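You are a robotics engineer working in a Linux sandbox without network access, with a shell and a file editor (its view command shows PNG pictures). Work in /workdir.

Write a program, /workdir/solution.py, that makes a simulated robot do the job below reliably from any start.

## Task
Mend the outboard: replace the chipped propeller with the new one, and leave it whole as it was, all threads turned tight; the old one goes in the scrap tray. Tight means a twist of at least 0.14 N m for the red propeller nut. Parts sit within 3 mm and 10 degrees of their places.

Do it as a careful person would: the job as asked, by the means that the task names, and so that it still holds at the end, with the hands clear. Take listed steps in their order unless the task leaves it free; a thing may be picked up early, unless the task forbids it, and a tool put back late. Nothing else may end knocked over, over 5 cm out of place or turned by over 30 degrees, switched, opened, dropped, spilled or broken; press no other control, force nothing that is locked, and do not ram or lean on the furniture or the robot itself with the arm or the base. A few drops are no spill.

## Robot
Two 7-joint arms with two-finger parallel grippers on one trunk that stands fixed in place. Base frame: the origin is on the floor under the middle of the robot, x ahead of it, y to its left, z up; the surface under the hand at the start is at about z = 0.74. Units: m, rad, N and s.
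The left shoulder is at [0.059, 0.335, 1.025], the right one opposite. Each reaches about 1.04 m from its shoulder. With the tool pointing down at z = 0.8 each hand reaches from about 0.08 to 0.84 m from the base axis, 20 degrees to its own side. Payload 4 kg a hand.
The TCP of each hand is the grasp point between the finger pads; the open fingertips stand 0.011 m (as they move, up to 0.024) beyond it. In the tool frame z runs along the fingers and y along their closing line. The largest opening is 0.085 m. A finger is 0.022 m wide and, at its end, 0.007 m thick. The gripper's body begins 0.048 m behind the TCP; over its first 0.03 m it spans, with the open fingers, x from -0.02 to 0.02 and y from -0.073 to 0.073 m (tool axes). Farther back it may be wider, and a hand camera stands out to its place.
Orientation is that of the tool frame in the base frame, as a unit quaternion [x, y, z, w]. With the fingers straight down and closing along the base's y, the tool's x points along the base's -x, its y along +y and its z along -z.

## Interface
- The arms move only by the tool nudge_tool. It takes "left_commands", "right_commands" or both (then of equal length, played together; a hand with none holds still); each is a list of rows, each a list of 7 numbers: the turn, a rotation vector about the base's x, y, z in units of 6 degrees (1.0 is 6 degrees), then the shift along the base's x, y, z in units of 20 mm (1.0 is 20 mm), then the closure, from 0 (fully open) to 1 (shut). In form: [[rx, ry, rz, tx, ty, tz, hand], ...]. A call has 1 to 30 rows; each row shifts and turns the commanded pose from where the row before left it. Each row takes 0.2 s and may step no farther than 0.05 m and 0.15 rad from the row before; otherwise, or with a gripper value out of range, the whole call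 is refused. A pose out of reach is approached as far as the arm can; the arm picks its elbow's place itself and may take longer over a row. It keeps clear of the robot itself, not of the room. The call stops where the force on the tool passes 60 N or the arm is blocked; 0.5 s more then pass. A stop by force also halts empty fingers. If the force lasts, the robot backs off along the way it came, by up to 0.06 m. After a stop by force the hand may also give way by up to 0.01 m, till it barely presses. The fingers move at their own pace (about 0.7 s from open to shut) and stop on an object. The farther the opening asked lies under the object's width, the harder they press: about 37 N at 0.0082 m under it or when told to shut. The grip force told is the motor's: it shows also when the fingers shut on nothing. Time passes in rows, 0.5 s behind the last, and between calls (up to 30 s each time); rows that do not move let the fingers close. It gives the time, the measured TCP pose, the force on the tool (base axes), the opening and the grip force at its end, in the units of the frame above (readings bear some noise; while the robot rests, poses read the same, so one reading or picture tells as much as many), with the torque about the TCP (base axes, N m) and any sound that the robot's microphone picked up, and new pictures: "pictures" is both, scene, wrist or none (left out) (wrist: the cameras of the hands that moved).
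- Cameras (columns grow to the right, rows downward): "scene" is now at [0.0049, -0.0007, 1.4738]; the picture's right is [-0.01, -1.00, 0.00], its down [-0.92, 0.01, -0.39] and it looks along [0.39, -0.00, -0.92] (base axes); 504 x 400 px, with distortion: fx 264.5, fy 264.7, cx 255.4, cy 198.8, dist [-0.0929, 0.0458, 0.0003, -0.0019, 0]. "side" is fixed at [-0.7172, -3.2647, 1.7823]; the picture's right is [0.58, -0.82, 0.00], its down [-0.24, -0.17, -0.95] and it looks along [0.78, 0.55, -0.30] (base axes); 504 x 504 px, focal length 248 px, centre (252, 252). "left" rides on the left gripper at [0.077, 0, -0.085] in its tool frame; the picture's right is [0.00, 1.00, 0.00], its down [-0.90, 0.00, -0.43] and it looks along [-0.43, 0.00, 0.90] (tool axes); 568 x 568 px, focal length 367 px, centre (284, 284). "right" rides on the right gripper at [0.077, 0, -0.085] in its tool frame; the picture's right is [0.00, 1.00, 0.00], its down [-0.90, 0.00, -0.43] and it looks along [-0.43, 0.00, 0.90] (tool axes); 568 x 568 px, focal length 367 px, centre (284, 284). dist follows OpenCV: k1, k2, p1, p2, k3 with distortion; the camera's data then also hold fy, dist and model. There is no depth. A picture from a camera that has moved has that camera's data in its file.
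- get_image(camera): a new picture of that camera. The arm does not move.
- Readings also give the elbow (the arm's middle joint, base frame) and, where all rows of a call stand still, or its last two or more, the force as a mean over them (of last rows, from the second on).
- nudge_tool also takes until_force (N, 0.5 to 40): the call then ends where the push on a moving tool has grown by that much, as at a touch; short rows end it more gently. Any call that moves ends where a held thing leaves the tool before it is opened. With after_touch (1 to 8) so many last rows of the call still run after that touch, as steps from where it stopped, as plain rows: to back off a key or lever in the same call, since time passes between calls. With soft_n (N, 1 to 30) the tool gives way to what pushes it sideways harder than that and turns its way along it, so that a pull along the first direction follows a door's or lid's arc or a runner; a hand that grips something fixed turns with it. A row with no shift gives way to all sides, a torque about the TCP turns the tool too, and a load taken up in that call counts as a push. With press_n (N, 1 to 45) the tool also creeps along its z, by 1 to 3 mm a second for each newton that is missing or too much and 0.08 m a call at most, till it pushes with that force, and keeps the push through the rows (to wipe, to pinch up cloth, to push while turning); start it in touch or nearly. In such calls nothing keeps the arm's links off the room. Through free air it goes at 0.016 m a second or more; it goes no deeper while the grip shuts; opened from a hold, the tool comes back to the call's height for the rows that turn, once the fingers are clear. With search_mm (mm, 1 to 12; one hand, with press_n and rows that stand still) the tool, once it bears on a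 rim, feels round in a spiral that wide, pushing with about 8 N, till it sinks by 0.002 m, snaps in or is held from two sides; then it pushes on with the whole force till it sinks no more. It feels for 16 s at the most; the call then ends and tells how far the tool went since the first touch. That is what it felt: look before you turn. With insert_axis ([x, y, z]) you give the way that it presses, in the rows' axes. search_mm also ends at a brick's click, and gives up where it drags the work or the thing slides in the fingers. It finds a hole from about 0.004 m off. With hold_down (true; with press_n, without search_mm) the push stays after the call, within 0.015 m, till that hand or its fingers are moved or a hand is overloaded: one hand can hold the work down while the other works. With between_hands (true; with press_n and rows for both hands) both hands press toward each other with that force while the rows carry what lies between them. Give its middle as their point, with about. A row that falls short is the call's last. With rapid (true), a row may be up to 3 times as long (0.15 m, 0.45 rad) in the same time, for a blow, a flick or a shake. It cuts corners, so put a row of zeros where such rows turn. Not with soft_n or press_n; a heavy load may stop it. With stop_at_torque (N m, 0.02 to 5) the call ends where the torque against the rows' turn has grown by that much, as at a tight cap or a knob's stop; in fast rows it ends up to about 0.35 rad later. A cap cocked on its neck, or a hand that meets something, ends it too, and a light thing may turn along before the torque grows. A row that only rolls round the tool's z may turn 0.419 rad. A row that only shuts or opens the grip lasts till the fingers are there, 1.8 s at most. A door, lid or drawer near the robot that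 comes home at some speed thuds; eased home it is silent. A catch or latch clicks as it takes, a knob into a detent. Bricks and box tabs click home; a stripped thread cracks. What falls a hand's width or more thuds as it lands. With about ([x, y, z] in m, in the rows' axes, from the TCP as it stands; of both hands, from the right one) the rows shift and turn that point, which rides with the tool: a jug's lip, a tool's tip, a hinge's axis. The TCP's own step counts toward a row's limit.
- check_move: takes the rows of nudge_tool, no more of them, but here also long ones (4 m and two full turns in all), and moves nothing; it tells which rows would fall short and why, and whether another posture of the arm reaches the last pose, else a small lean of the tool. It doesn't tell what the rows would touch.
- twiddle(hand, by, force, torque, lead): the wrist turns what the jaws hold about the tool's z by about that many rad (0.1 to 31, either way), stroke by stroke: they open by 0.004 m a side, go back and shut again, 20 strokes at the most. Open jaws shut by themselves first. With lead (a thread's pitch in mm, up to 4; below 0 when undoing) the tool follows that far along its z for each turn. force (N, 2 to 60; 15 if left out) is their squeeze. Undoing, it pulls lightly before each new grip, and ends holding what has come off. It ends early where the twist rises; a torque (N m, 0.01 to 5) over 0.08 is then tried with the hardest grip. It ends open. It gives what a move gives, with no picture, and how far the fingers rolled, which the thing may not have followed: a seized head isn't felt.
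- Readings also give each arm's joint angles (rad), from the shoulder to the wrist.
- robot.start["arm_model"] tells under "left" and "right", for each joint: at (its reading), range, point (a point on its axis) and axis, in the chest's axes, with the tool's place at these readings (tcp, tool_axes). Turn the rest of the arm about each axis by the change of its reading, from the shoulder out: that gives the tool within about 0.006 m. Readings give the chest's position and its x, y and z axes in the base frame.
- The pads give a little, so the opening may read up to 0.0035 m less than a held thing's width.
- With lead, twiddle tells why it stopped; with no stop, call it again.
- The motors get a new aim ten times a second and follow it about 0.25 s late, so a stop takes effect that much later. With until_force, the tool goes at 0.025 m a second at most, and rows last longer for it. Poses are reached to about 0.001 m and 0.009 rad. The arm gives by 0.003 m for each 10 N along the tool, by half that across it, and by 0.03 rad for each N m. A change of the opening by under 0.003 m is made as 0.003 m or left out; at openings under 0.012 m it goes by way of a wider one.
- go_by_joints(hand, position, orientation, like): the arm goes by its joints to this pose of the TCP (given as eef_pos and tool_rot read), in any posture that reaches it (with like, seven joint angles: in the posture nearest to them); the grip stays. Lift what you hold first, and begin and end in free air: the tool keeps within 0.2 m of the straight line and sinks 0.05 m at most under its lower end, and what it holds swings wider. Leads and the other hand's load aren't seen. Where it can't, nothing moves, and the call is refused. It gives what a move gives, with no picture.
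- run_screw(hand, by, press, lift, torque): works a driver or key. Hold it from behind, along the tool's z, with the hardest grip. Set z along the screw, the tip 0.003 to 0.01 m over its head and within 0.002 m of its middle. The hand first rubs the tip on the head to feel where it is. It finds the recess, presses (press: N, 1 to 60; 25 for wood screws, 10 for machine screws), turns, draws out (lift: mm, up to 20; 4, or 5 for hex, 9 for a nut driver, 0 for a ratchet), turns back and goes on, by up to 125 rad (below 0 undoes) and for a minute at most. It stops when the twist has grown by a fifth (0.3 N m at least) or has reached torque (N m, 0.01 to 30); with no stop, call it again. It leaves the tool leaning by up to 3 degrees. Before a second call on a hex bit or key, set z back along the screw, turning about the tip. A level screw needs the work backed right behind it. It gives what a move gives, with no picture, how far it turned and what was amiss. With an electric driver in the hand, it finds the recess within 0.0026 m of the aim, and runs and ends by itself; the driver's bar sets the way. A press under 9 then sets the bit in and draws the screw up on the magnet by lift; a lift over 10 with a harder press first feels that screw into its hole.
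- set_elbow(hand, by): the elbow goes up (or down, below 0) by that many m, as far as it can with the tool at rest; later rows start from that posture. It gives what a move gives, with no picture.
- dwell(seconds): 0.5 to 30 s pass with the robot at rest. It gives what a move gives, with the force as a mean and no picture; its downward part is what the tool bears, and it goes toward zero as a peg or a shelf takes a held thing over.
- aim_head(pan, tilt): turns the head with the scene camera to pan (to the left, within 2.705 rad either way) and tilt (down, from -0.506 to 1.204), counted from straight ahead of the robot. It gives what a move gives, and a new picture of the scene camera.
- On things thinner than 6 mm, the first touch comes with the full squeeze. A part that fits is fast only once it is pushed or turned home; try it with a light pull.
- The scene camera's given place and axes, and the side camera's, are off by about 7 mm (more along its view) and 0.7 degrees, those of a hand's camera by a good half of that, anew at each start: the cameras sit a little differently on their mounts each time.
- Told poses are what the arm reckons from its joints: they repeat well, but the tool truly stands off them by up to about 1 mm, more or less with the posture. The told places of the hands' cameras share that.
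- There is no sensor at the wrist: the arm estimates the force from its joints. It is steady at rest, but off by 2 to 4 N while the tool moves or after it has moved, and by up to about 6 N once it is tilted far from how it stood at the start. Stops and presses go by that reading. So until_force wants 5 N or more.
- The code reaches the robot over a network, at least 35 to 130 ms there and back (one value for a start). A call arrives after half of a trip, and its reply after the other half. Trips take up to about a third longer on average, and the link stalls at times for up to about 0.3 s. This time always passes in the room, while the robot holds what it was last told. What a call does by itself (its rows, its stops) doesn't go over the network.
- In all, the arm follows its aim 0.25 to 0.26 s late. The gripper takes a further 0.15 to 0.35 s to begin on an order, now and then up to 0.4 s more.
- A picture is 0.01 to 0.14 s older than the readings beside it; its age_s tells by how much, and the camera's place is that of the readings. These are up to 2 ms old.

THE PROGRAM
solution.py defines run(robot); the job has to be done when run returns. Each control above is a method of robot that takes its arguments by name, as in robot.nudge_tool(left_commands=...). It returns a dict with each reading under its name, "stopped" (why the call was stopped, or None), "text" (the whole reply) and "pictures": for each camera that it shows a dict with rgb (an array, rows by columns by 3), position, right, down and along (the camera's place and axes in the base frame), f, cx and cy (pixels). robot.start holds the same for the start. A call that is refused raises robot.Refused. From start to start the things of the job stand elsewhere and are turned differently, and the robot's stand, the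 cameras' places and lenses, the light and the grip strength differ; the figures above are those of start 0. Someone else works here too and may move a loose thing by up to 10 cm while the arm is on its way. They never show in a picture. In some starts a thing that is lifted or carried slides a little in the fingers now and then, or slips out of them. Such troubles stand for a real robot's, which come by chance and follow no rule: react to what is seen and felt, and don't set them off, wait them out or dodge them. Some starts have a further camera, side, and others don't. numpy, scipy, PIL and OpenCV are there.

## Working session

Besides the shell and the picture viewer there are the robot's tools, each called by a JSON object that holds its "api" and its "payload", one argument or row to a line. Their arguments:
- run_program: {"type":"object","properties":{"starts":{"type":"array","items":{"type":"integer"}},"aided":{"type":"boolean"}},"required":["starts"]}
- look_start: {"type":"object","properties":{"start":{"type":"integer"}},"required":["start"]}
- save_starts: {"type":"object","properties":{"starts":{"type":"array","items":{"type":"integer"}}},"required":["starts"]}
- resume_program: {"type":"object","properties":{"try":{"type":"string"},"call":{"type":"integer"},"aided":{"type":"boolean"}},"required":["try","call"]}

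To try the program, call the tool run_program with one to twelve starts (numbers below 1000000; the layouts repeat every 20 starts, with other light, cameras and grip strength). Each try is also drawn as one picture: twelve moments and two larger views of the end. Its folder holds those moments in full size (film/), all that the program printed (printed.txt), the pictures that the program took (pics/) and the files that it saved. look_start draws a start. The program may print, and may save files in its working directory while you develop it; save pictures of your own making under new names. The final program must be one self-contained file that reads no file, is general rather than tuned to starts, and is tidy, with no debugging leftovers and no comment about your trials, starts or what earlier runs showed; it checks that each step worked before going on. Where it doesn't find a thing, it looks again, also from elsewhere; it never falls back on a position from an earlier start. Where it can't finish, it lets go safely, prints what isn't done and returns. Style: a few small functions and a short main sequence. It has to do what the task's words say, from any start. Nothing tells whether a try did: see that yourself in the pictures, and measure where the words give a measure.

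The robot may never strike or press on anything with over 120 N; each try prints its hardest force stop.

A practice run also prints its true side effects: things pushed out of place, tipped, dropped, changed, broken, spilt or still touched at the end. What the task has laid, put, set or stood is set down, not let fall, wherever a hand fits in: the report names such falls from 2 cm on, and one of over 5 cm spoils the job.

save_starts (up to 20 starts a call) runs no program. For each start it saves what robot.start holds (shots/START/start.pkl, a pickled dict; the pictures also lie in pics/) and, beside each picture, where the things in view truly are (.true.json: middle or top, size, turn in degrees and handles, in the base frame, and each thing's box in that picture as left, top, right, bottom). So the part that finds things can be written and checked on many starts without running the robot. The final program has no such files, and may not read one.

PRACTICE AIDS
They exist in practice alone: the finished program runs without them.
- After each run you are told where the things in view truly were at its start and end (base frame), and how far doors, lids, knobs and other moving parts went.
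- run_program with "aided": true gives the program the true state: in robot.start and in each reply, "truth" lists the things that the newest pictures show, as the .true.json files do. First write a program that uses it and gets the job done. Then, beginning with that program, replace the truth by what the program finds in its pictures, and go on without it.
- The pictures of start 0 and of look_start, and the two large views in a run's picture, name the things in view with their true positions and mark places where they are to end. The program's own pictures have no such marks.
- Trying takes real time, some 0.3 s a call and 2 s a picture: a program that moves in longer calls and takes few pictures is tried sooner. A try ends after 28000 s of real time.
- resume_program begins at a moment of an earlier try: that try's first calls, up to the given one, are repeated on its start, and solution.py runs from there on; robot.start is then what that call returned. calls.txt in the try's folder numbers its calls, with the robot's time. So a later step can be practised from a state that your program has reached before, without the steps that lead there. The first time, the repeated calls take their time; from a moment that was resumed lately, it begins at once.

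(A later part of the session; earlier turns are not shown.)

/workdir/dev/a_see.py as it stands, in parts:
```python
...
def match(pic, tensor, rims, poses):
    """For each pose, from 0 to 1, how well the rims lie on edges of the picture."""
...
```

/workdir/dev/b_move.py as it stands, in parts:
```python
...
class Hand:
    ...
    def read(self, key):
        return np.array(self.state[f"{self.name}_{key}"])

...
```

```bash
cd /workdir/dev; cat data.py show.py fit.py tune5.py; ls ../runs; ls ../runs/012_start3 | head -20
```

```text
import sys; sys.path.insert(0,'/workdir/dev')
import json,glob,re,numpy as np
from geo import load
def looks(run):
    run=glob.glob(f'/workdir/runs/{run}*')[0]
    files=sorted((f for f in glob.glob(run+'/pics/*.png') if re.search(r'_(left|right)\.png',f) and '/000_' not in f),key=lambda f:int(f.split('/')[-1].split('_')[0]))
    L=[l for l in open(run+'/log.txt') if ' look ' in l]
    out=[]
    for f,l in zip(files,L):
        T={t[0]:(np.array(t[1]),t[2],t[3]) for t in json.loads(l.split('TRUTH')[1])}
        p=load(f); p['T']=T; p['n']=int(l.split()[0][1:]); p['hand']=f.split('_')[-1][:-4]; p['file']=f
        out.append(p)
    return out
def fixes(run):
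    run=glob.glob(f'/workdir/runs/{run}*')[0]
    C=[np.array(re.findall(r'\[([^\]]*)\]',l)[0].split(),float)/1000 for l in open(run+'/log.txt') if l.startswith('   cal')]
    S=[np.array(re.findall(r'\[([^\]]*)\]',l)[1].split(),float) for l in open(run+'/log.txt') if l.startswith('   cal')]
    return {'left':C[1],'right':C[2]},{'left':S[1],'right':S[2]}
def noted(run):
    """looks with the note line that follows them"""
    from a_see import corrected
    F,S=fixes(run); L={p['n']:p for p in looks(run)}
    lines=open(glob.glob(f'/workdir/runs/{run}*')[0]+'/log.txt').read().split('\n'); out=[]
    for l,m in zip(lines,lines[1:]):
        if ' look ' in l and m.startswith('   '):
            p=L[int(l.split()[0][1:])]; p=corrected(p,F[p['hand']]); p['what']=m.split()[0]; p['part']=re.match(r'\s+\S+ ([a-z ]+) ',m).group(1); p['shaft']=S[p['hand']]; p['note']=m; out.append(p)
    return out
import sys,glob,re
for run in sys.argv[2:]:
    d=glob.glob(f'/workdir/runs/{run}*')[0]; print('=====',d)
    for l in open(d+'/log.txt'):
        l=l.rstrip().replace('nudge_t ','').replace("np.float64","")
        if re.search(sys.argv[1],l): print(re.sub(r' +',' ',l)[:230])
from geo import *
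from headcal import corrected, on_plane
from collections import namedtuple

def ring(radius, z, near_only=False, lobes=0.0, n=48):
    """A rim as rows of point, tangent and whether only its side toward the camera shows."""
    a = np.linspace(0, 2 * np.pi, n, endpoint=False)
    r = radius + lobes * np.cos(6 * a)
    return loop(np.c_[r * np.cos(a), r * np.sin(a), np.full(n, z)], near_only)

def loop(points, near_only=False):
    tangent = np.roll(points, -1, 0) - np.roll(points, 1, 0)
    return np.c_[points, tangent / np.linalg.norm(tangent, axis=1)[:, None], np.full(len(points), near_only)]

Part = namedtuple('Part', 'name width height rims')
NUT = Part('nut', 0.0315, 0.019, np.vstack([ring(0.0146, 0.019, lobes=0.0011, n=72), ring(0.0162, 0.001, True, lobes=0.0013, n=72)]))
ANODE = Part('anode', 0.0372, 0.014, np.vstack([ring(0.0173, 0.014), ring(0.0186, 0.0127), ring(0.0186, 0.0013, True), ring(0.0067, 0.014, n=24)]))
WASHER = Part('washer', 0.0293, 0.008, np.vstack([ring(0.0138, 0.008), ring(0.0146, 0.0072), ring(0.0146, 0.0008, True), ring(0.0058, 0.008, n=24)]))
HUB = Part('hub', 0.0513, 0.034, np.vstack([ring(0.0242, 0.034), ring(0.0257, 0.0325), ring(0.036, 0.0, True), ring(0.0053, 0.034, n=24)]))

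def edges(pic, blur):
    light = cv2.GaussianBlur(np.log(pic['rgb'].astype(np.float32) + 25), (0, 0), blur)
    gy, gx = np.gradient(light * blur, axis=(0, 1))
    return np.dstack([(gx * gx).sum(2), (gx * gy).sum(2), (gy * gy).sum(2)])

def placed(rims, poses):
    turn = Rot.from_euler('ZYX', poses[:, 3:]).as_matrix().transpose(0, 2, 1)
    return rims[:, :3] @ turn + poses[:, None, :3], rims[:, 3:6] @ turn

def match(pic, tensor, rims, poses):
    points, tangents = placed(rims, poses)
    uv = project(pic, points)
    t = project(pic, points + 0.0005 * tangents) - uv
    tx, ty = np.moveaxis(t / (np.linalg.norm(t, axis=-1, keepdims=True) + 1e-9), -1, 0)
    xx, xy, yy = np.moveaxis(sample(tensor, uv), -1, 0)
    across = np.clip(xx * ty * ty - 2 * xy * tx * ty + yy * tx * tx, 0, None)
    strength = np.clip(np.sqrt(across) - np.sqrt(np.clip(xx + yy - across, 0, None)), 0, None)
    out, view = points - poses[:, None, :3], pic['position'] - points
    facing = (out * view)[..., :2].sum(-1) / (np.linalg.norm(out[..., :2], axis=-1) * np.linalg.norm(view[..., :2], axis=-1) + 1e-9)
    weight = np.where(rims[:, 6], np.clip(3 * facing - 1, 0, 1), 1)
    return (weight * strength / (strength + 0.08)).sum(1) / weight.sum(1)

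def refine(pic, rims, pose, spread):
    rng = np.random.default_rng(0)
    cov = np.diag(np.square(spread))
    for blur in (2.0, 1.3, 0.9):
        tensor = edges(pic, blur)
        for _ in range(6):
            poses = rng.multivariate_normal(pose, cov, 400)
            score = match(pic, tensor, rims, poses)
            best = poses[np.argsort(score)[-40:]]
            pose, cov = best.mean(0), 0.25 * cov + np.cov(best.T)
    return pose, score.max()

def draw(pic, rims, pose, half=85, k=4):
    uv = project(pic, placed(rims, np.array([pose]))[0][0]); c = uv.mean(0).astype(int)
    im = cv2.warpAffine(pic['rgb'], np.array([[k, 0, (half - c[0]) * k], [0, k, (half - c[1]) * k]], float), (2 * half * k, 2 * half * k), flags=cv2.INTER_CUBIC)
    im = (255 * (im / 255.) ** 0.7).astype(np.uint8)
    for p, r in zip(uv, rims): cv2.circle(im, tuple(np.round((p - c + half) * k).astype(int)), 1, (0, 255, 0) if r[6] < -1 else (0, 255, 255) if r[6] > 0 else (255, 255, 0), -1)
    return im[::-1, ::-1]
def sheet(ims, cols, out='/workdir/m0.png'):
    ims = list(ims); ims += [ims[0] * 0] * (-len(ims) % cols)
    Image.fromarray(np.vstack([np.hstack(ims[k:k + cols]) for k in range(0, len(ims), cols)])).save(out)

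if __name__ == '__main__':
    import time
    R = '/workdir/runs/'
    T = [(NUT, '004_start0/pics/007_right', [0.423, -0.055, 0.884]), (NUT, '004_start0/pics/002_right', [0.423, -0.055, 0.884]), (ANODE, '006_start0/pics/049_right', [0.423, -0.055, 0.927]),
         (WASHER, '006_start0/pics/064_right', [0.423, -0.055, 0.925]), (HUB, '002_start0/pics/023_left', [0.459, 0.179, 0.74]), (ANODE, '006_start0/pics/056_right', [0.308, -0.256, 0.74])]
    ims = []
    for part, f, g in T:
        pic = load(R + f + '.png'); t0 = time.time()
        pose, s = refine(pic, part.rims, np.r_[g, 0, 0, 0], [0.003, 0.003, 0.003, 0.2 if part is NUT else 0, 0.03, 0.03])
        print(part.name, ((pose[:3] - g) * 1000).round(1), np.degrees(pose[3:]).round(1), round(s, 2), round(time.time() - t0, 2))
        ims.append(draw(pic, part.rims, pose, 75, 3))
    sheet(ims, 3)
from data import *
from a_see import *
from multiprocessing import Pool
cv2.setNumThreads(1)
np.set_printoptions(suppress=True,linewidth=200)
FAR=(-2,0.1)
M={'washer':{'old':WASHER.rims,
 'a':np.vstack([ring(0.0139,0.008,FAR),ring(0.0146,0.0072,SIDES),ring(0.0146,0.0008,NEAR),ring(0.0055,0.0076,n=24)]),
 'b':np.vstack([ring(0.0139,0.008,FAR),ring(0.0146,0.0072,(-0.7,2)),ring(0.0146,0.0008,(0,2)),ring(0.0056,0.0078,(0,2))]),
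 'c':np.vstack([ring(0.0146,0.0072,(-2,0.3)),ring(0.0146,0.0008,(0,2)),ring(0.0056,0.0078,(0,2))]),
 },
 'anode':{'old':ANODE.rims,
 'a':np.vstack([ring(0.0173,0.014),ring(0.0186,0.0126,(-0.7,2)),ring(0.0186,0.0014,(0,2)),ring(0.0065,0.014,n=24)]),
 'b':np.vstack([ring(0.0174,0.014),ring(0.0187,0.0126),ring(0.0187,0.0014,(0,2)),ring(0.0066,0.014,n=24)])},
 'nut':{'old':NUT.rims}}
K={'washer':('thruwas',WASHER),'anode':('zincano',ANODE),'nut':('propnut',NUT)}
def job(run):
    out=[]
    for p in noted(run):
        if p['part'] in K and p['what']!='sight':
            k,part=K[p['part']]
            if k not in p['T']: continue
            c,yaw,_=p['T'][k]; t=c-UP*part.height/2
            if abs(t[2]-part.seat)<0.001: t[2]=part.seat
            for name,rims in M[p['part']].items():
                q,s=refine(p,rims,np.r_[t,np.radians(yaw+90),0,0],[0.002,0.002,0.002,0.02,0,0])
                q2,s2=refine(p,rims,np.r_[t,np.radians(yaw+90),0,0],[0.002,0.002,0,0.02,0.05,0.05])
                out.append((p['part'],name,p['what'],(q[2]-t[2])*1000,s,np.degrees(np.hypot(*q2[4:])),(q2[0]-t[0])*1000))
    return out
if __name__=='__main__':
    R=sum(Pool(6).map(job,[f'012_start{i}' for i in range(6)]),[])
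    for part in M:
        for name in M[part]:
            for what in ('shaft','near','held'):
                A=np.array([r[3:] for r in R if r[:3]==(part,name,what)]); print(part,name,what,len(A),'dz,score,tilt,dx',A.mean(0).round(2),'sd',A.std(0).round(2))
002_start0
003_start0
003_start3
004_start0
005_start0
006_start0
007_start0
007_start1
007_start10
007_start13
007_start15
007_start19
007_start2
007_start3
007_start5
007_start8
008_start0
008_start1
008_start10
008_start16
008_start17
008_start19
008_start3
008_start6
009_start6
010_start6
011_start6
012_start0
012_start1
012_start2
012_start3
012_start4
012_start5
calls.txt
film
film.png
log.txt
pics
printed.txt
solution.py
```

```bash
cd /workdir; cut -c1-230 runs/012_start3/log.txt | tail -75
```

```text
#50 t97 nudge_t r {'until_force': 6} [0.6238, -0.0048, 0.9098] [ 1.1 -0.2  0.1] F [0.5, 1.1, 0.9] w 0.0552 0.1 E 1.2721  
#51 t98 nudge_t r  [0.6242, -0.0046, 0.9107] [ 1.1 -0.2  0.1] F [0.9, 3.2, -0.5] w 0.0316 31.8 E 1.2731  
#52 look r [0.5477, -0.006, 0.9955] TRUTH [["newpro", [0.564, 0.236, 0.757], -41.0, 0], ["zincano", [0.623, -0.005, 0.877], -90.0, 0], ["propnut", [0.623, -0.005, 0.893], -90.0, 0], ["chippro", [0.623, -0.005, 0.845], -90.0, 0], [
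   held nut 0.55 tcp [ 0.5 -0.  26.6] z 0.8841 yaw 58.0 tilt 1.5 tint [1.04 0.09] err ([0.7, 0.7, 0.6], 'yaw', -90.0, 'tilt', 0)
#53 t172 twiddle r {'by': -25, 'force': 30, 'lead': -1.5, 'torque': 0.6} [0.6236, -0.0047, 0.9147] [10.7 -0.7  0.9] F [0.3, 1.2, -1.1] w 0.0472 0.0 E 1.2672  ['fingers rolled: -12.741', 'strokes: 5']
#54 t244 twiddle r {'by': -25, 'force': 30, 'lead': -1.5, 'torque': 0.6} [0.623, -0.0048, 0.9179] [20.7 -0.3  0.5] F [-0.8, 2.1, -0.6] w 0.0472 0.0 E 1.2588  ['fingers rolled: -12.741', 'strokes: 5']
#55 t315 twiddle r {'by': -25, 'force': 30, 'lead': -1.5, 'torque': 0.6} [0.6233, -0.0047, 0.927] [20.7 -0.2 -0.2] F [0.1, 1.3, 0.0] w 0.0316 31.9 E 1.2589 STOP it has come off its thread and is still held ['fingers rolled: -12.56
#56 t316 nudge_t r  [0.6237, -0.0051, 0.9383] [20.7 -0.2 -0.2] F [0.3, 1.5, -1.1] w 0.0316 31.9 E 1.2611  
#57 look r [0.5522, -0.0319, 1.0227] TRUTH [["newpro", [0.564, 0.236, 0.757], -41.0, 0], ["zincano", [0.623, -0.005, 0.877], -90.0, 0], ["propnut", [0.623, -0.006, 0.919], -70.0, 0], ["chippro", [0.623, -0.005, 0.845], -90.0, 0], 
   held nut 0.57 tcp [-0.5  0.5 29. ] z 0.9093 yaw -39.0 tilt 0.7 tint [1.06 0.1 ] err ([1.1, 1.4, -0.2], 'yaw', -70.0, 'tilt', 0)
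#58 t319 nudge_t r  [0.4986, -0.1343, 0.9377] [-0.1  0.2  0.1] F [-0.3, 1.5, -1.4] w 0.0316 32.1 E 1.379  
#59 look r [0.4225, -0.1337, 1.023] TRUTH [["newpro", [0.564, 0.236, 0.757], -41.0, 0], ["zincano", [0.623, -0.005, 0.877], -90.0, 0], ["propnut", [0.498, -0.134, 0.918], -91.0, 0], ["chippro", [0.623, -0.005, 0.845], -90.0, 0], [
   held nut 0.56 tcp [-0.4  0.9 29. ] z 0.9087 yaw -61.0 tilt 0.4 tint [1.07 0.09] err ([0.9, 0.6, 0.2], 'yaw', -91.0, 'tilt', 0)
#60 t322 nudge_t r  [0.4982, -0.1338, 0.7838] [ 0.  -0.1  0. ] F [-0.7, 1.4, -1.0] w 0.0316 31.7 E 1.3211  
#61 look r [0.4219, -0.1336, 0.8685] TRUTH [["newpro", [0.564, 0.236, 0.757], -41.0, 0], ["zincano", [0.623, -0.005, 0.877], -90.0, 0], ["propnut", [0.498, -0.134, 0.764], -91.0, 0], ["chippro", [0.623, -0.005, 0.845], -90.0, 0], 
   held nut 0.55 tcp [-0.9  0.6 29. ] z 0.7548 yaw -61.0 tilt 1.1 tint [1.06 0.1 ] err ([0.9, 0.7, 0.3], 'yaw', -91.0, 'tilt', 0)
#62 t326 nudge_t r {'until_force': 6} [0.4986, -0.1334, 0.7689] [ 0.  -0.1  0. ] F [1.2, 0.8, -0.1] w 0.0316 31.8 E 1.313 STOP stopped in row 11 (right hand): the force on the tool changed by as much as was asked; the commanded po
#63 t327 nudge_t r  [0.4987, -0.1334, 0.7689] [ 0.  -0.1  0. ] F [1.3, 0.8, -0.3] w 0.0512 0.0 E 1.313  
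#64 t330 nudge_t r  [0.4984, -0.1333, 0.9498] [ 0.  -0.1  0. ] F [1.1, 0.0, -1.6] w 0.0512 0.2 E 1.3812  
#65 t332 nudge_t r  [0.6244, -0.0043, 0.9389] [ 0.   0.  -0.1] F [1.2, 1.3, -0.5] w 0.0512 0.1 E 1.2599  
#66 look r [0.5482, -0.0041, 1.024] TRUTH [["newpro", [0.564, 0.236, 0.757], -41.0, 0], ["zincano", [0.623, -0.005, 0.877], -90.0, 0], ["propnut", [0.498, -0.134, 0.749], -91.0, 0], ["chippro", [0.623, -0.005, 0.845], -90.0, 0], [
   shaft anode 0.47 tcp [ 0.7  0.2 67.4] z 0.8715 yaw 20.0 tilt 0.0 tint [0.03 0.03] err ([0.7, 0.8, 1.5], 'yaw', -90.0, 'tilt', 0)
#67 t334 nudge_t r  [0.6233, -0.0046, 0.9398] [ 0.  -0.1  0. ] F [0.5, 1.5, 0.2] w 0.0612 0.0 E 1.2619  
#68 t335 nudge_t r  [0.6236, -0.0044, 0.9317] [ 0.  -0.1  0. ] F [-0.4, 0.9, -0.3] w 0.0612 0.0 E 1.2601  
#69 look r [0.5472, -0.0044, 1.0164] TRUTH [["newpro", [0.564, 0.236, 0.757], -41.0, 0], ["zincano", [0.623, -0.005, 0.877], -90.0, 0], ["propnut", [0.498, -0.134, 0.749], -91.0, 0], ["chippro", [0.623, -0.005, 0.845], -90.0, 0], 
   near anode 0.46 tcp [ 0.5  0.1 60.2] z 0.8715 yaw 89.0 tilt 0.0 tint [0.04 0.04] err ([0.2, 0.7, 1.5], 'yaw', -90.0, 'tilt', 0)
#70 t338 nudge_t r  [0.6234, -0.0042, 0.9262] [ 0.  -0.1  0. ] F [-0.3, 0.7, -0.3] w 0.0612 0.1 E 1.2589  
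#71 t341 nudge_t r {'until_force': 6} [0.6235, -0.0045, 0.896] [ 0.  -0.1  0. ] F [-0.2, 0.6, 0.9] w 0.0612 0.0 E 1.253  
#72 t343 nudge_t r  [0.6234, -0.004, 0.8962] [-0.   0.2 -0.1] F [-0.9, 0.9, -0.9] w 0.0372 31.4 E 1.2508  
#73 look r [0.5477, -0.0035, 0.9814] TRUTH [["newpro", [0.564, 0.236, 0.757], -41.0, 0], ["zincano", [0.623, -0.005, 0.877], -90.0, 0], ["propnut", [0.498, -0.134, 0.749], -91.0, 0], ["chippro", [0.623, -0.005, 0.845], -90.0, 0], 
   held anode 0.54 tcp [ 0.9  0.6 24.7] z 0.8715 yaw -28.0 tilt 1.8 tint [0.05 0.05] err ([-0.4, 1.5, 1.5], 'yaw', -90.0, 'tilt', 0)
#74 t346 nudge_t r  [0.6231, -0.0044, 0.934] [0.  0.2 0. ] F [0.8, 2.0, -2.6] w 0.0372 31.7 E 1.2589  
#75 look r [0.5471, -0.0041, 1.0194] TRUTH [["newpro", [0.564, 0.236, 0.757], -41.0, 0], ["thruwas", [0.623, -0.005, 0.866], -90.0, 0], ["zincano", [0.623, -0.005, 0.915], -90.0, 0], ["propnut", [0.498, -0.134, 0.749], -91.0, 0], 
   held anode 0.51 tcp [ 0.9  0.3 24.7] z 0.9093 yaw 8.0 tilt 1.2 tint [0.04 0.05] err ([-0.7, 0.9, 1.3], 'yaw', -90.0, 'tilt', 0)
#76 t350 nudge_t r  [0.499, -0.224, 0.9344] [0.1 0.  0. ] F [1.1, 2.0, -1.3] w 0.0372 32.4 E 1.391  
#77 look r [0.4231, -0.2238, 1.0194] TRUTH [["newpro", [0.564, 0.236, 0.757], -41.0, 0], ["zincano", [0.499, -0.224, 0.915], -90.0, 0], ["propnut", [0.498, -0.134, 0.749], -91.0, 0], ["chippro", [0.623, -0.005, 0.845], -90.0, 0], 
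   held anode 0.55 tcp [ 0.5  0.4 24.7] z 0.9097 yaw -53.0 tilt 0.8 tint [0.04 0.04] err ([-0.4, 0.3, 1.7], 'yaw', -90.0, 'tilt', 0)
#78 t353 nudge_t r  [0.4987, -0.2241, 0.779] [0.1 0.  0. ] F [0.9, 1.2, -1.7] w 0.0372 31.5 E 1.3302  
#79 look r [0.4225, -0.2241, 0.8639] TRUTH [["newpro", [0.564, 0.236, 0.757], -41.0, 0], ["zincano", [0.498, -0.225, 0.76], -90.0, 0], ["propnut", [0.498, -0.134, 0.749], -91.0, 0], ["chippro", [0.623, -0.005, 0.845], -90.0, 0], [
   held anode 0.52 tcp [ 0.9  0.2 24.7] z 0.7543 yaw 14.0 tilt 0.9 tint [0.05 0.04] err ([-0.0, 1.1, 1.3], 'yaw', -90.0, 'tilt', 0)
#80 t357 nudge_t r {'until_force': 6} [0.4991, -0.2237, 0.7662] [0.1 0.  0. ] F [-0.2, 1.4, -0.3] w 0.0372 31.3 E 1.3229 STOP stopped in row 10 (right hand): the force on the tool changed by as much as was asked; the commanded pos
#81 t358 nudge_t r  [0.4992, -0.2237, 0.7662] [0.1 0.  0. ] F [-0.1, 1.4, -0.5] w 0.0576 0.1 E 1.3229  
#82 t361 nudge_t r  [0.4989, -0.224, 0.95] [0.1 0.  0. ] F [-0.6, 0.5, -0.8] w 0.0576 0.1 E 1.3931  
#83 t364 nudge_t r  [0.6235, -0.0037, 0.9397] [0.1 0.  0. ] F [0.0, 0.3, -1.5] w 0.0576 0.1 E 1.2589  
#84 look r [0.5474, -0.0035, 1.0248] TRUTH [["newpro", [0.564, 0.236, 0.757], -41.0, 0], ["thruwas", [0.623, -0.005, 0.866], -90.0, 0], ["zincano", [0.499, -0.224, 0.747], -90.0, 0], ["propnut", [0.498, -0.134, 0.749], -91.0, 0], 
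   shaft washer 0.54 tcp [ 1.2 -0.7 74.1] z 0.8656 yaw -92.0 tilt 0.0 tint [0.29 0.7 ] err ([-0.7, 0.6, 3.6], 'yaw', -90.0, 'tilt', 0)
#85 t366 nudge_t r  [0.6233, -0.0047, 0.94] [0.1 0.  0. ] F [0.8, 0.9, -0.2] w 0.0536 0.0 E 1.26  
#86 t366 nudge_t r  [0.6218, -0.0046, 0.9251] [0.1 0.  0. ] F [0.1, 1.9, 0.1] w 0.0536 0.0 E 1.2589  
#87 look r [0.5457, -0.0042, 1.0102] TRUTH [["newpro", [0.564, 0.236, 0.757], -41.0, 0], ["thruwas", [0.623, -0.005, 0.866], -90.0, 0], ["zincano", [0.499, -0.224, 0.747], -90.0, 0], ["propnut", [0.498, -0.134, 0.749], -91.0, 0], 
   near washer 0.53 tcp [-0.   0.6 59.5] z 0.8656 yaw -33.0 tilt nan tint [0.3 0.7] err ([-1.2, 1.0, 3.6], 'yaw', -90.0, 'tilt', 0)
#88 t368 nudge_t r  [0.6219, -0.0042, 0.9208] [0.1 0.  0. ] F [0.3, 1.7, -0.6] w 0.0536 0.2 E 1.2582  
#89 t372 nudge_t r {'until_force': 6} [0.6221, -0.0038, 0.8903] [0.1 0.  0. ] F [-0.3, 0.6, -0.8] w 0.0536 0.0 E 1.2511  
#90 t373 nudge_t r  [0.622, -0.0039, 0.8908] [0.1 0.  0. ] F [0.6, 1.3, -0.5] w 0.0292 32.2 E 1.2511  
#91 look r [0.5459, -0.0039, 0.9759] TRUTH [["newpro", [0.564, 0.236, 0.757], -41.0, 0], ["thruwas", [0.623, -0.005, 0.866], -90.0, 0], ["zincano", [0.499, -0.224, 0.747], -90.0, 0], ["propnut", [0.498, -0.134, 0.749], -91.0, 0], 
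   held washer 0.5 tcp [ 1.3  0.1 25.2] z 0.8656 yaw 85.0 tilt 5.1 tint [0.33 0.67] err ([-2.0, 1.3, 3.6], 'yaw', -90.0, 'tilt', 0)
#92 t376 nudge_t r  [0.622, -0.0037, 0.9344] [0.1 0.  0. ] F [0.7, 0.8, -0.8] w 0.0292 32.1 E 1.2599  
#93 look r [0.5458, -0.0036, 1.0192] TRUTH [["newpro", [0.564, 0.236, 0.757], -41.0, 0], ["thruwas", [0.623, -0.004, 0.91], -90.0, 0], ["zincano", [0.499, -0.224, 0.747], -90.0, 0], ["propnut", [0.498, -0.134, 0.749], -91.0, 0], [
   held washer 0.58 tcp [ 1.4  0.1 25.2] z 0.9092 yaw -43.0 tilt 5.1 tint [0.32 0.7 ] err ([-2.1, 0.6, 3.2], 'yaw', -90.0, 'tilt', 0)
#94 t379 nudge_t r  [0.5559, -0.1691, 0.9336] [-0.5 -0.3  0.1] F [-1.1, 0.8, -1.1] w 0.0 24.9 E 1.3551 STOP stopped in row 7 (right hand): the held thing left the tool; the commanded pose is now the measured one ['heard: thud']
Traceback (most recent call last):
  File "solution.py", line 620, in run
    _run(_Log(robot))
    ~~~~^^^^^^^^^^^^^
  File "solution.py", line 580, in run
    take_off(right, part, parking[part.name], 0)
    ~~~~~~~~^^^^^^^^^^^^^^^^^^^^^^^^^^^^^^^^^^^^
  File "solution.py", line 531, in take_off
    if carry(hand, part, xy, yaw) is not None:
       ~~~~~^^^^^^^^^^^^^^^^^^^^^
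  File "solution.py", line 501, in carry
    hand.go(np.r_[xy, CARRY + hand.hold], yaw)
    ~~~~~~~^^^^^^^^^^^^^^^^^^^^^^^^^^^^^^^^^^^
  File "solution.py", line 317, in go
    raise Trouble(f"the {self.name} hand did not get to {np.round(pos, 3)}: {stopped}")
<run_path>.Trouble: the right hand did not get to [ 0.499 -0.314  0.934]: stopped in row 7 (right hand): the held thing left the tool; the commanded pose is now the measured one
```

View /workdir/runs/012_start3/film.png

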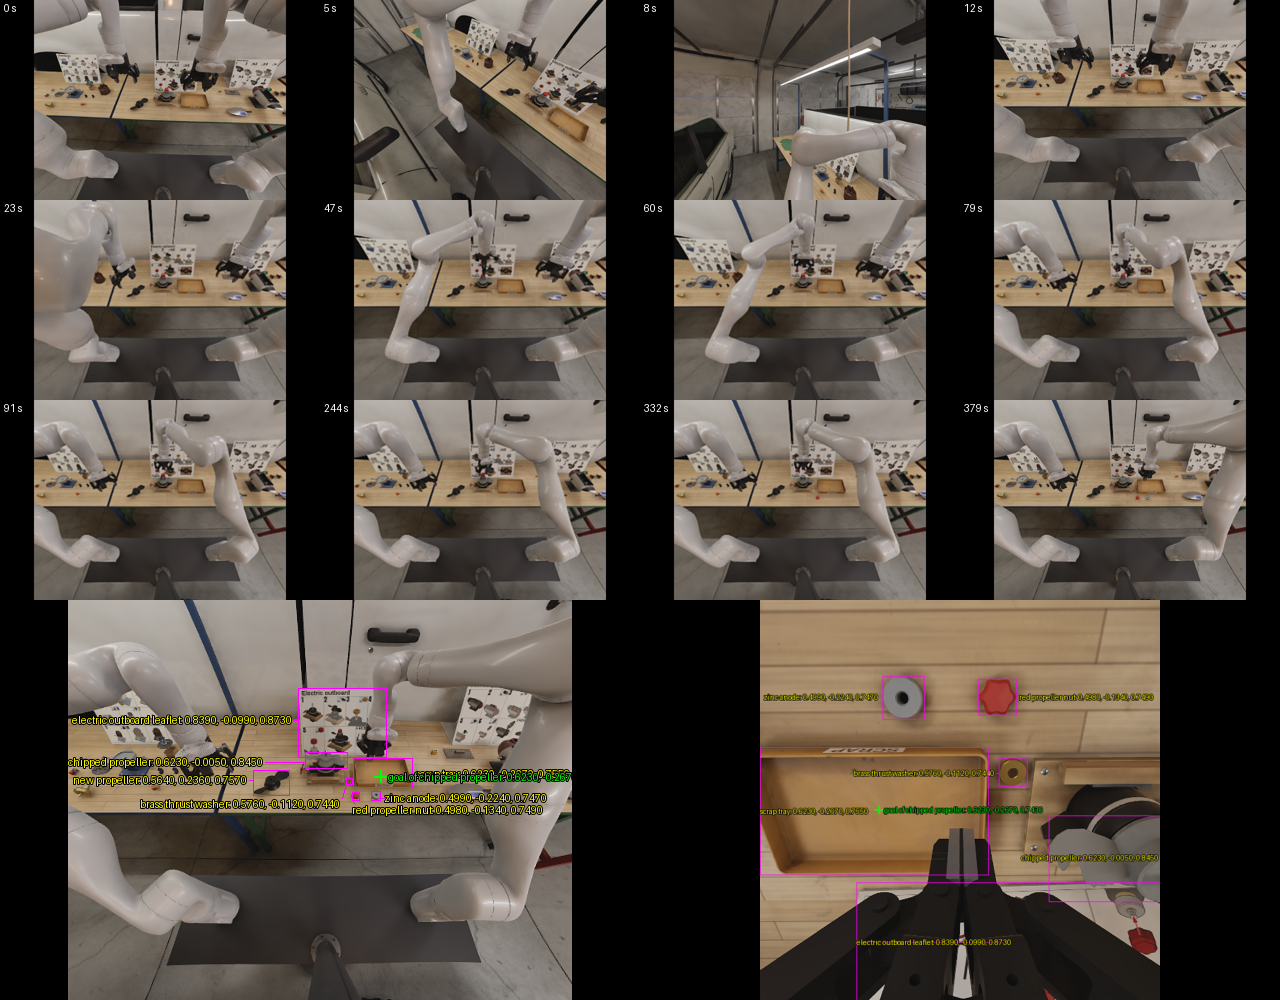

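```bash
cd /workdir; ls runs/012_start3/pics | grep png | tr '\n' ' '; cat dev/mont.py; cat dev/ortho.py; cat dev/geo.py; python3 -c "
import json
print(open('start0/pics/000_scene.true.json').read()[:1500])" 2>/dev/null; ls shots | head -30; cat shots/0/pics/000_scene.true.json | head -c 2500
```

```text
000_left.png 000_right.png 000_scene.png 000_side.png 001_scene.png 002_scene.png 003_scene.png 004_scene.png 005_scene.png 006_scene.png 007_scene.png 008_scene.png 024_left.png 027_left.png 029_left.png 032_left.png 034_left.png 040_right.png 043_right.png 045_right.png 048_right.png 050_right.png 054_right.png 057_right.png 065_right.png 073_right.png 075_right.png 077_right.png 083_right.png 086_right.png 090_right.png 092_right.png 095_right.png 097_right.png 102_right.png 105_right.png 110_right.png 112_right.png import sys
from PIL import Image, ImageDraw
# usage: mont.py out cols scale rot files...
out, cols, sc, rot = sys.argv[1], int(sys.argv[2]), float(sys.argv[3]), int(sys.argv[4])
ims = []
for f in sys.argv[5:]:
    crop = None
    if ':' in f:
        f, c = f.split(':'); crop = tuple(map(int, c.split(',')))
    im = Image.open(f).convert('RGB')
    if crop: im = im.crop(crop)
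    if rot: im = im.rotate(rot)
    im = im.resize((int(im.width * sc), int(im.height * sc)), Image.LANCZOS)
    ImageDraw.Draw(im).text((3, 3), '/'.join(f.split('/')[-3::2]), fill=(255, 0, 255))
    ims.append(im)
w = max(i.width for i in ims); h = max(i.height for i in ims)
W = Image.new('RGB', (w * cols, h * ((len(ims) + cols - 1) // cols)))
for k, im in enumerate(ims): W.paste(im, ((k % cols) * w, (k // cols) * h))
W.save(out)
import pickle, json, numpy as np, cv2
def project(c,P):
    d=P-c['position']; x,y,z=d@c['right'],d@c['down'],d@c['along']
    x=x/z;y=y/z
    if 'dist' in c:
        k1,k2,p1,p2,k3=c['dist']; r=x*x+y*y; g=1+k1*r+k2*r*r+k3*r**3
        x,y=x*g+2*p1*x*y+p2*(r+2*x*x), y*g+p1*(r+2*y*y)+2*p2*x*y
    return c['f']*x+c['cx'], c.get('fy',c['f'])*y+c['cy']
ims=[]
for i in [0,6,7,14,16,19]:
    s=pickle.load(open(f'shots/{i}/start.pkl','rb'))
    o=[t['centre'] for t in json.load(open(f'shots/{i}/pics/000_scene.true.json'))['things'] if t['name']=='red propeller nut'][0]
    X,Y=np.meshgrid(np.arange(0.45,-0.3,-0.0015),np.arange(0.6,-0.7,-0.0015),indexing='ij')
    c=s['pictures']['scene']
    u,v=project(c,np.stack([X+o[0],Y+o[1],0*X+0.74],-1))
    im=cv2.remap(c['rgb'],u.astype('f4'),v.astype('f4'),cv2.INTER_CUBIC)
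    for x in np.arange(-0.2,0.41,0.1):
        for y in np.arange(-0.6,0.61,0.1):
            cv2.circle(im,(int((0.6-y)/0.0015),int((0.45-x)/0.0015)),2,(255,0,255) if abs(x)+abs(y)>0.01 else (0,255,0),-1)
    ims.append(im)
W=np.vstack([np.hstack(ims[k:k+2]) for k in (0,2,4)])
cv2.imwrite('m0.png',W[...,::-1])
import numpy as np, cv2, json, pickle
from PIL import Image
from scipy.spatial.transform import Rotation as Rot
from scipy.ndimage import map_coordinates, gaussian_filter1d
def load(path):
    c = json.load(open(path[:-4] + '.json'))
    c = {k: (np.array(v, float) if isinstance(v, list) else v) for k, v in c.items()}
    c['rgb'] = np.array(Image.open(path).convert('RGB'))
    return c
def start(i): return pickle.load(open(f'/workdir/shots/{i % 20}/start.pkl', 'rb'))
def things(i):
    import glob
    T = {}
    for f in glob.glob(f'/workdir/shots/{i % 20}/pics/*.true.json'):
        for t in json.load(open(f))['things']:
            if 'centre' in t: T[t['name']] = t
    return T
def project(c, P):
    d = np.asarray(P) - c['position']
    z = np.maximum(d @ c['along'], 1e-3)
    x, y = d @ c['right'] / z, d @ c['down'] / z
    if 'dist' in c:
        k1, k2, p1, p2, k3 = c['dist']; r = x * x + y * y; g = 1 + k1 * r + k2 * r * r + k3 * r ** 3
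        x, y = x * g + 2 * p1 * x * y + p2 * (r + 2 * x * x), y * g + p1 * (r + 2 * y * y) + 2 * p2 * x * y
    return np.stack([c['f'] * x + c['cx'], c.get('fy', c['f']) * y + c['cy']], -1)
def sample(img, uv):
    uv = np.asarray(uv, np.float32)
    return cv2.remap(img, uv[..., 0], uv[..., 1], cv2.INTER_LINEAR)
0
1
10
11
12
13
14
15
16
17
18
19
2
3
4
5
6
7
8
9
{"time_s": 0.0, "things": [{"name": "new propeller", "centre": [0.459, 0.179, 0.757], "size": [0.184, 0.072, 0.034], "yaw": 160.0, "tilt": 0, "foot_top_z": [0.74, 0.774], "box": [186, 131, 222, 177]}, {"name": "brass thrust washer", "centre": [0.423, -0.055, 0.866], "size": [0.029, 0.029, 0.008], "yaw": -90.0, "tilt": 0, "foot_top_z": [0.862, 0.87]}, {"name": "zinc anode", "centre": [0.423, -0.055, 0.877], "size": [0.037, 0.037, 0.014], "yaw": -90.0, "tilt": 0, "foot_top_z": [0.87, 0.884], "box": [274, 135, 289, 146]}, {"name": "red propeller nut", "centre": [0.423, -0.055, 0.893], "size": [0.032, 0.035, 0.019], "yaw": -90.0, "tilt": 0, "foot_top_z": [0.884, 0.903], "box": [275, 129, 289, 142]}, {"name": "chipped propeller", "centre": [0.423, -0.055, 0.845], "size": [0.184, 0.072, 0.034], "yaw": -90.0, "tilt": 0, "foot_top_z": [0.828, 0.862], "box": [248, 137, 314, 160]}, {"name": "scrap tray", "top": [0.423, -0.317, 0.743], "size": [0.236, 0.136], "yaw": 90.0}, {"name": "scrap tray", "centre": [0.423, -0.317, 0.755], "size": [0.25, 0.15, 0.03], "yaw": -90.0, "tilt": 0, "foot_top_z": [0.74, 0.77], "box": [320, 138, 407, 185]}, {"name": "electric outboard leaflet", "centre": [0.681, -0.001, 0.873], "size": [0.42, 0.193, 0.265], "yaw": -87.0, "tilt": 0, "foot_top_z": [0.74, 1.005], "box": [187, 15, 336, 125]}]}
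```

```bash
cd /workdir; python3 dev/mont.py m0.png 2 1.2 180 runs/012_start3/pics/040_right.png runs/012_start3/pics/043_right.png runs/012_start3/pics/112_right.png runs/012_start3/pics/027_left.png
```

```text
(no output)
```

View /workdir/m0.png

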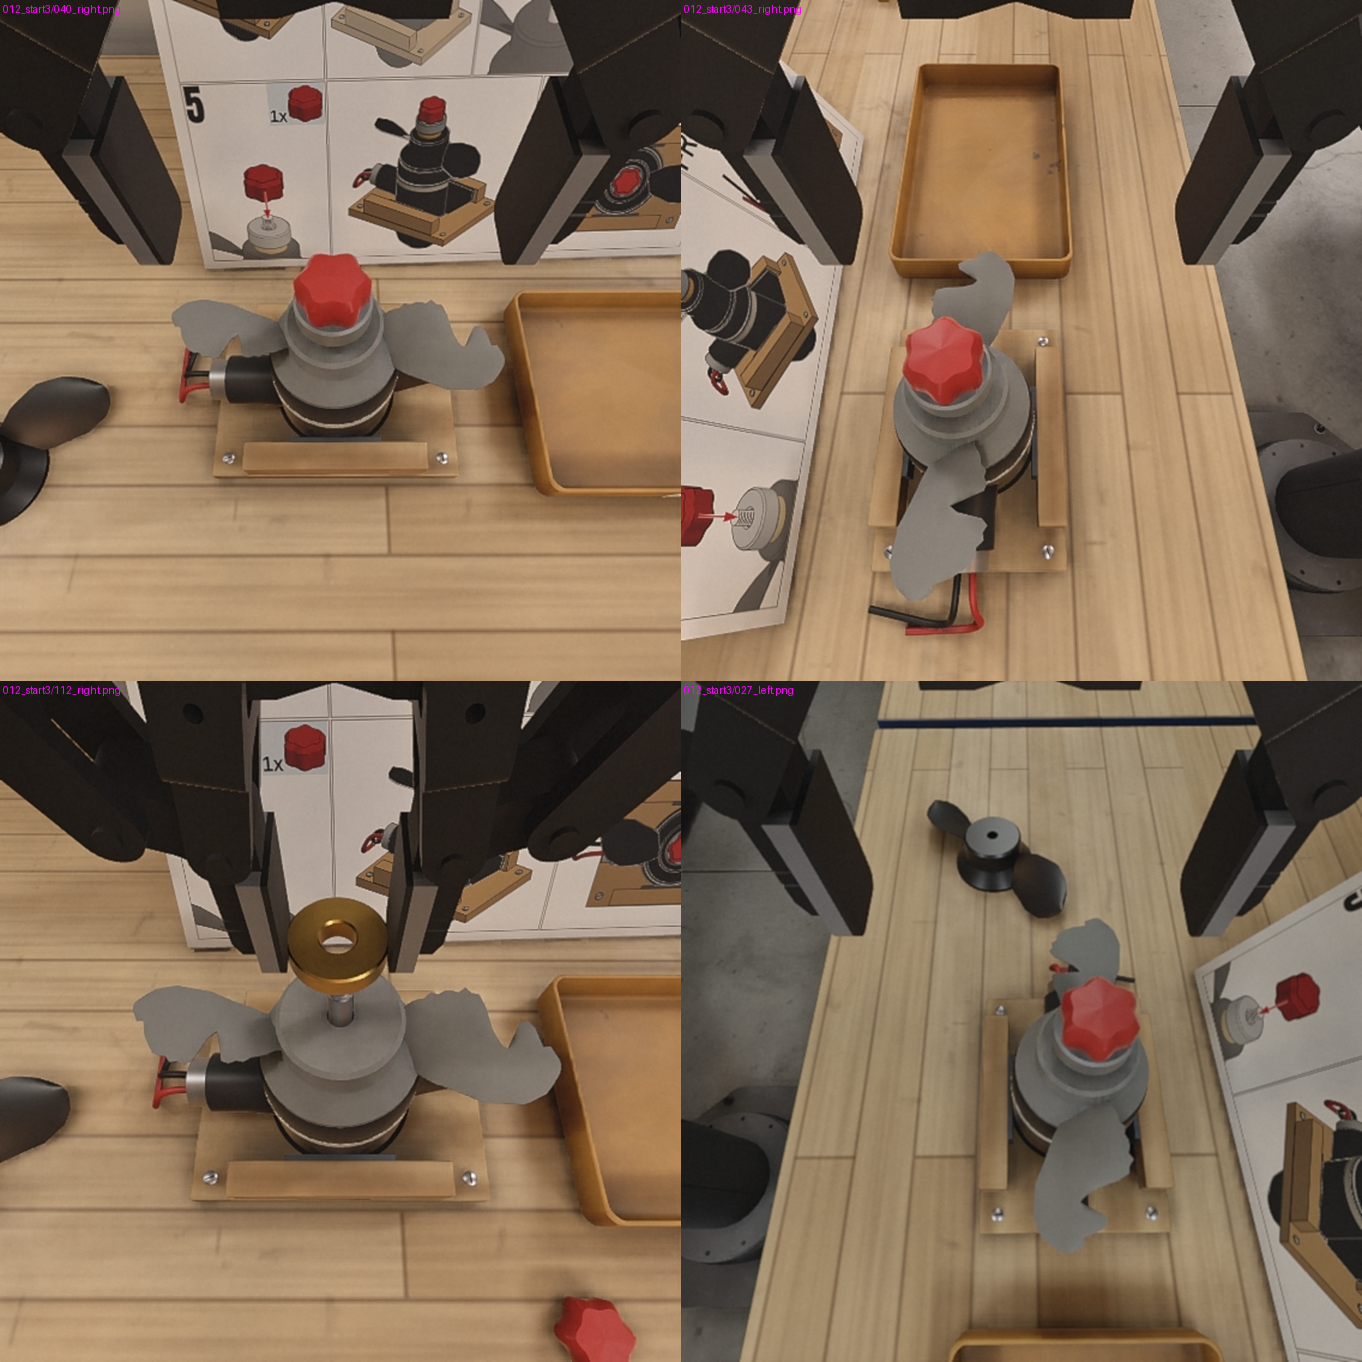

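```bash
cd /workdir/dev; cat > t4.py <<'E'
import glob,re,numpy as np,collections
D=collections.defaultdict(list)
for f in glob.glob('/workdir/runs/012_*/log.txt'):
    for l in open(f):
        m=re.match(r'   (\w+) ([a-z ]+) ([\d.]+) tcp .* tint \[([^\]]*)\]',l)
        if m: D[m.group(2),m.group(1)].append([float(m.group(3)),*map(float,m.group(4).split())])
for k,v in sorted(D.items()):
    v=np.array(v); print(k,len(v),v.min(0),v.max(0))
E
python3 t4.py; python3 tune5.py
```

```text
('anode', 'held') 24 [ 0.46 -0.05  0.01] [0.62 0.06 0.07]
('anode', 'near') 6 [ 0.46 -0.05  0.  ] [0.54 0.05 0.05]
('anode', 'shaft') 6 [ 0.47 -0.05 -0.  ] [0.53 0.04 0.05]
('chipped propeller', 'near') 20 [ 0.34 -0.02  0.03] [0.38 0.06 0.08]
('chipped propeller', 'shaft') 20 [ 0.45 -0.01  0.04] [0.49 0.07 0.09]
('nut', 'held') 24 [0.47 0.77 0.06] [0.64 1.07 0.12]
('nut', 'near') 6 [0.53 0.98 0.08] [0.59 1.12 0.14]
('nut', 'shaft') 6 [0.56 0.97 0.09] [0.62 1.1  0.15]
('nut', 'sight') 60 [ 0.49  0.59 -0.02] [0.66 1.1  0.15]
('washer', 'held') 21 [0.46 0.21 0.64] [0.62 0.33 0.74]
('washer', 'near') 8 [0.53 0.2  0.66] [0.59 0.31 0.73]
('washer', 'shaft') 8 [0.53 0.2  0.66] [0.59 0.29 0.72]
washer old shaft 8 dz,score,tilt,dx [4.4  0.56 6.66 0.44] sd [0.8  0.02 0.85 0.65]
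washer old near 8 dz,score,tilt,dx [3.65 0.56 6.16 0.3 ] sd [0.8  0.02 0.6  0.61]
washer old held 21 dz,score,tilt,dx [-0.66  0.6   2.35 -0.42] sd [0.71 0.07 1.78 0.54]
washer a shaft 8 dz,score,tilt,dx [3.39 0.53 6.27 0.55] sd [1.08 0.02 1.11 0.66]
washer a near 8 dz,score,tilt,dx [2.66 0.54 4.03 0.27] sd [0.62 0.02 0.98 0.64]
washer a held 21 dz,score,tilt,dx [-0.08  0.54  1.87 -0.3 ] sd [0.66 0.05 0.88 0.59]
washer b shaft 8 dz,score,tilt,dx [2.92 0.64 3.42 0.38] sd [0.57 0.03 0.99 0.63]
washer b near 8 dz,score,tilt,dx [2.28 0.64 2.33 0.14] sd [0.48 0.02 0.71 0.64]
washer b held 21 dz,score,tilt,dx [ 0.08  0.6   1.43 -0.31] sd [0.85 0.06 0.62 0.53]
washer c shaft 8 dz,score,tilt,dx [1.86 0.63 3.18 0.13] sd [0.77 0.04 0.79 0.65]
washer c near 8 dz,score,tilt,dx [ 1.4   0.63  2.56 -0.03] sd [0.69 0.02 1.14 0.69]
washer c held 21 dz,score,tilt,dx [-0.65  0.6   1.57 -0.38] sd [0.82 0.08 0.77 0.56]
anode old shaft 6 dz,score,tilt,dx [1.3  0.5  2.27 0.38] sd [0.43 0.02 1.42 0.63]
anode old near 6 dz,score,tilt,dx [0.87 0.51 1.09 0.14] sd [0.4  0.03 0.63 0.59]
anode old held 24 dz,score,tilt,dx [-0.39  0.58  0.62 -0.3 ] sd [0.4  0.03 0.35 0.71]
anode a shaft 6 dz,score,tilt,dx [1.76 0.5  2.52 0.4 ] sd [0.25 0.02 1.53 0.61]
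anode a near 6 dz,score,tilt,dx [1.16 0.5  1.94 0.24] sd [0.37 0.02 1.49 0.67]
anode a held 24 dz,score,tilt,dx [-0.45  0.56  0.59 -0.31] sd [0.38 0.03 0.39 0.72]
anode b shaft 6 dz,score,tilt,dx [0.28 0.5  1.8  0.23] sd [0.61 0.02 1.36 0.63]
anode b near 6 dz,score,tilt,dx [0.03 0.51 0.96 0.  ] sd [0.46 0.02 0.76 0.6 ]
anode b held 24 dz,score,tilt,dx [-0.98  0.57  0.84 -0.43] sd [0.39 0.03 0.38 0.7 ]
nut old shaft 6 dz,score,tilt,dx [-0.04  0.59  0.96  0.13] sd [0.38 0.02 0.38 0.75]
nut old near 6 dz,score,tilt,dx [-0.08  0.57  0.66 -0.07] sd [0.42 0.02 0.22 0.8 ]
nut old held 24 dz,score,tilt,dx [-0.51  0.57  0.91 -0.08] sd [0.46 0.03 0.45 0.72]
```

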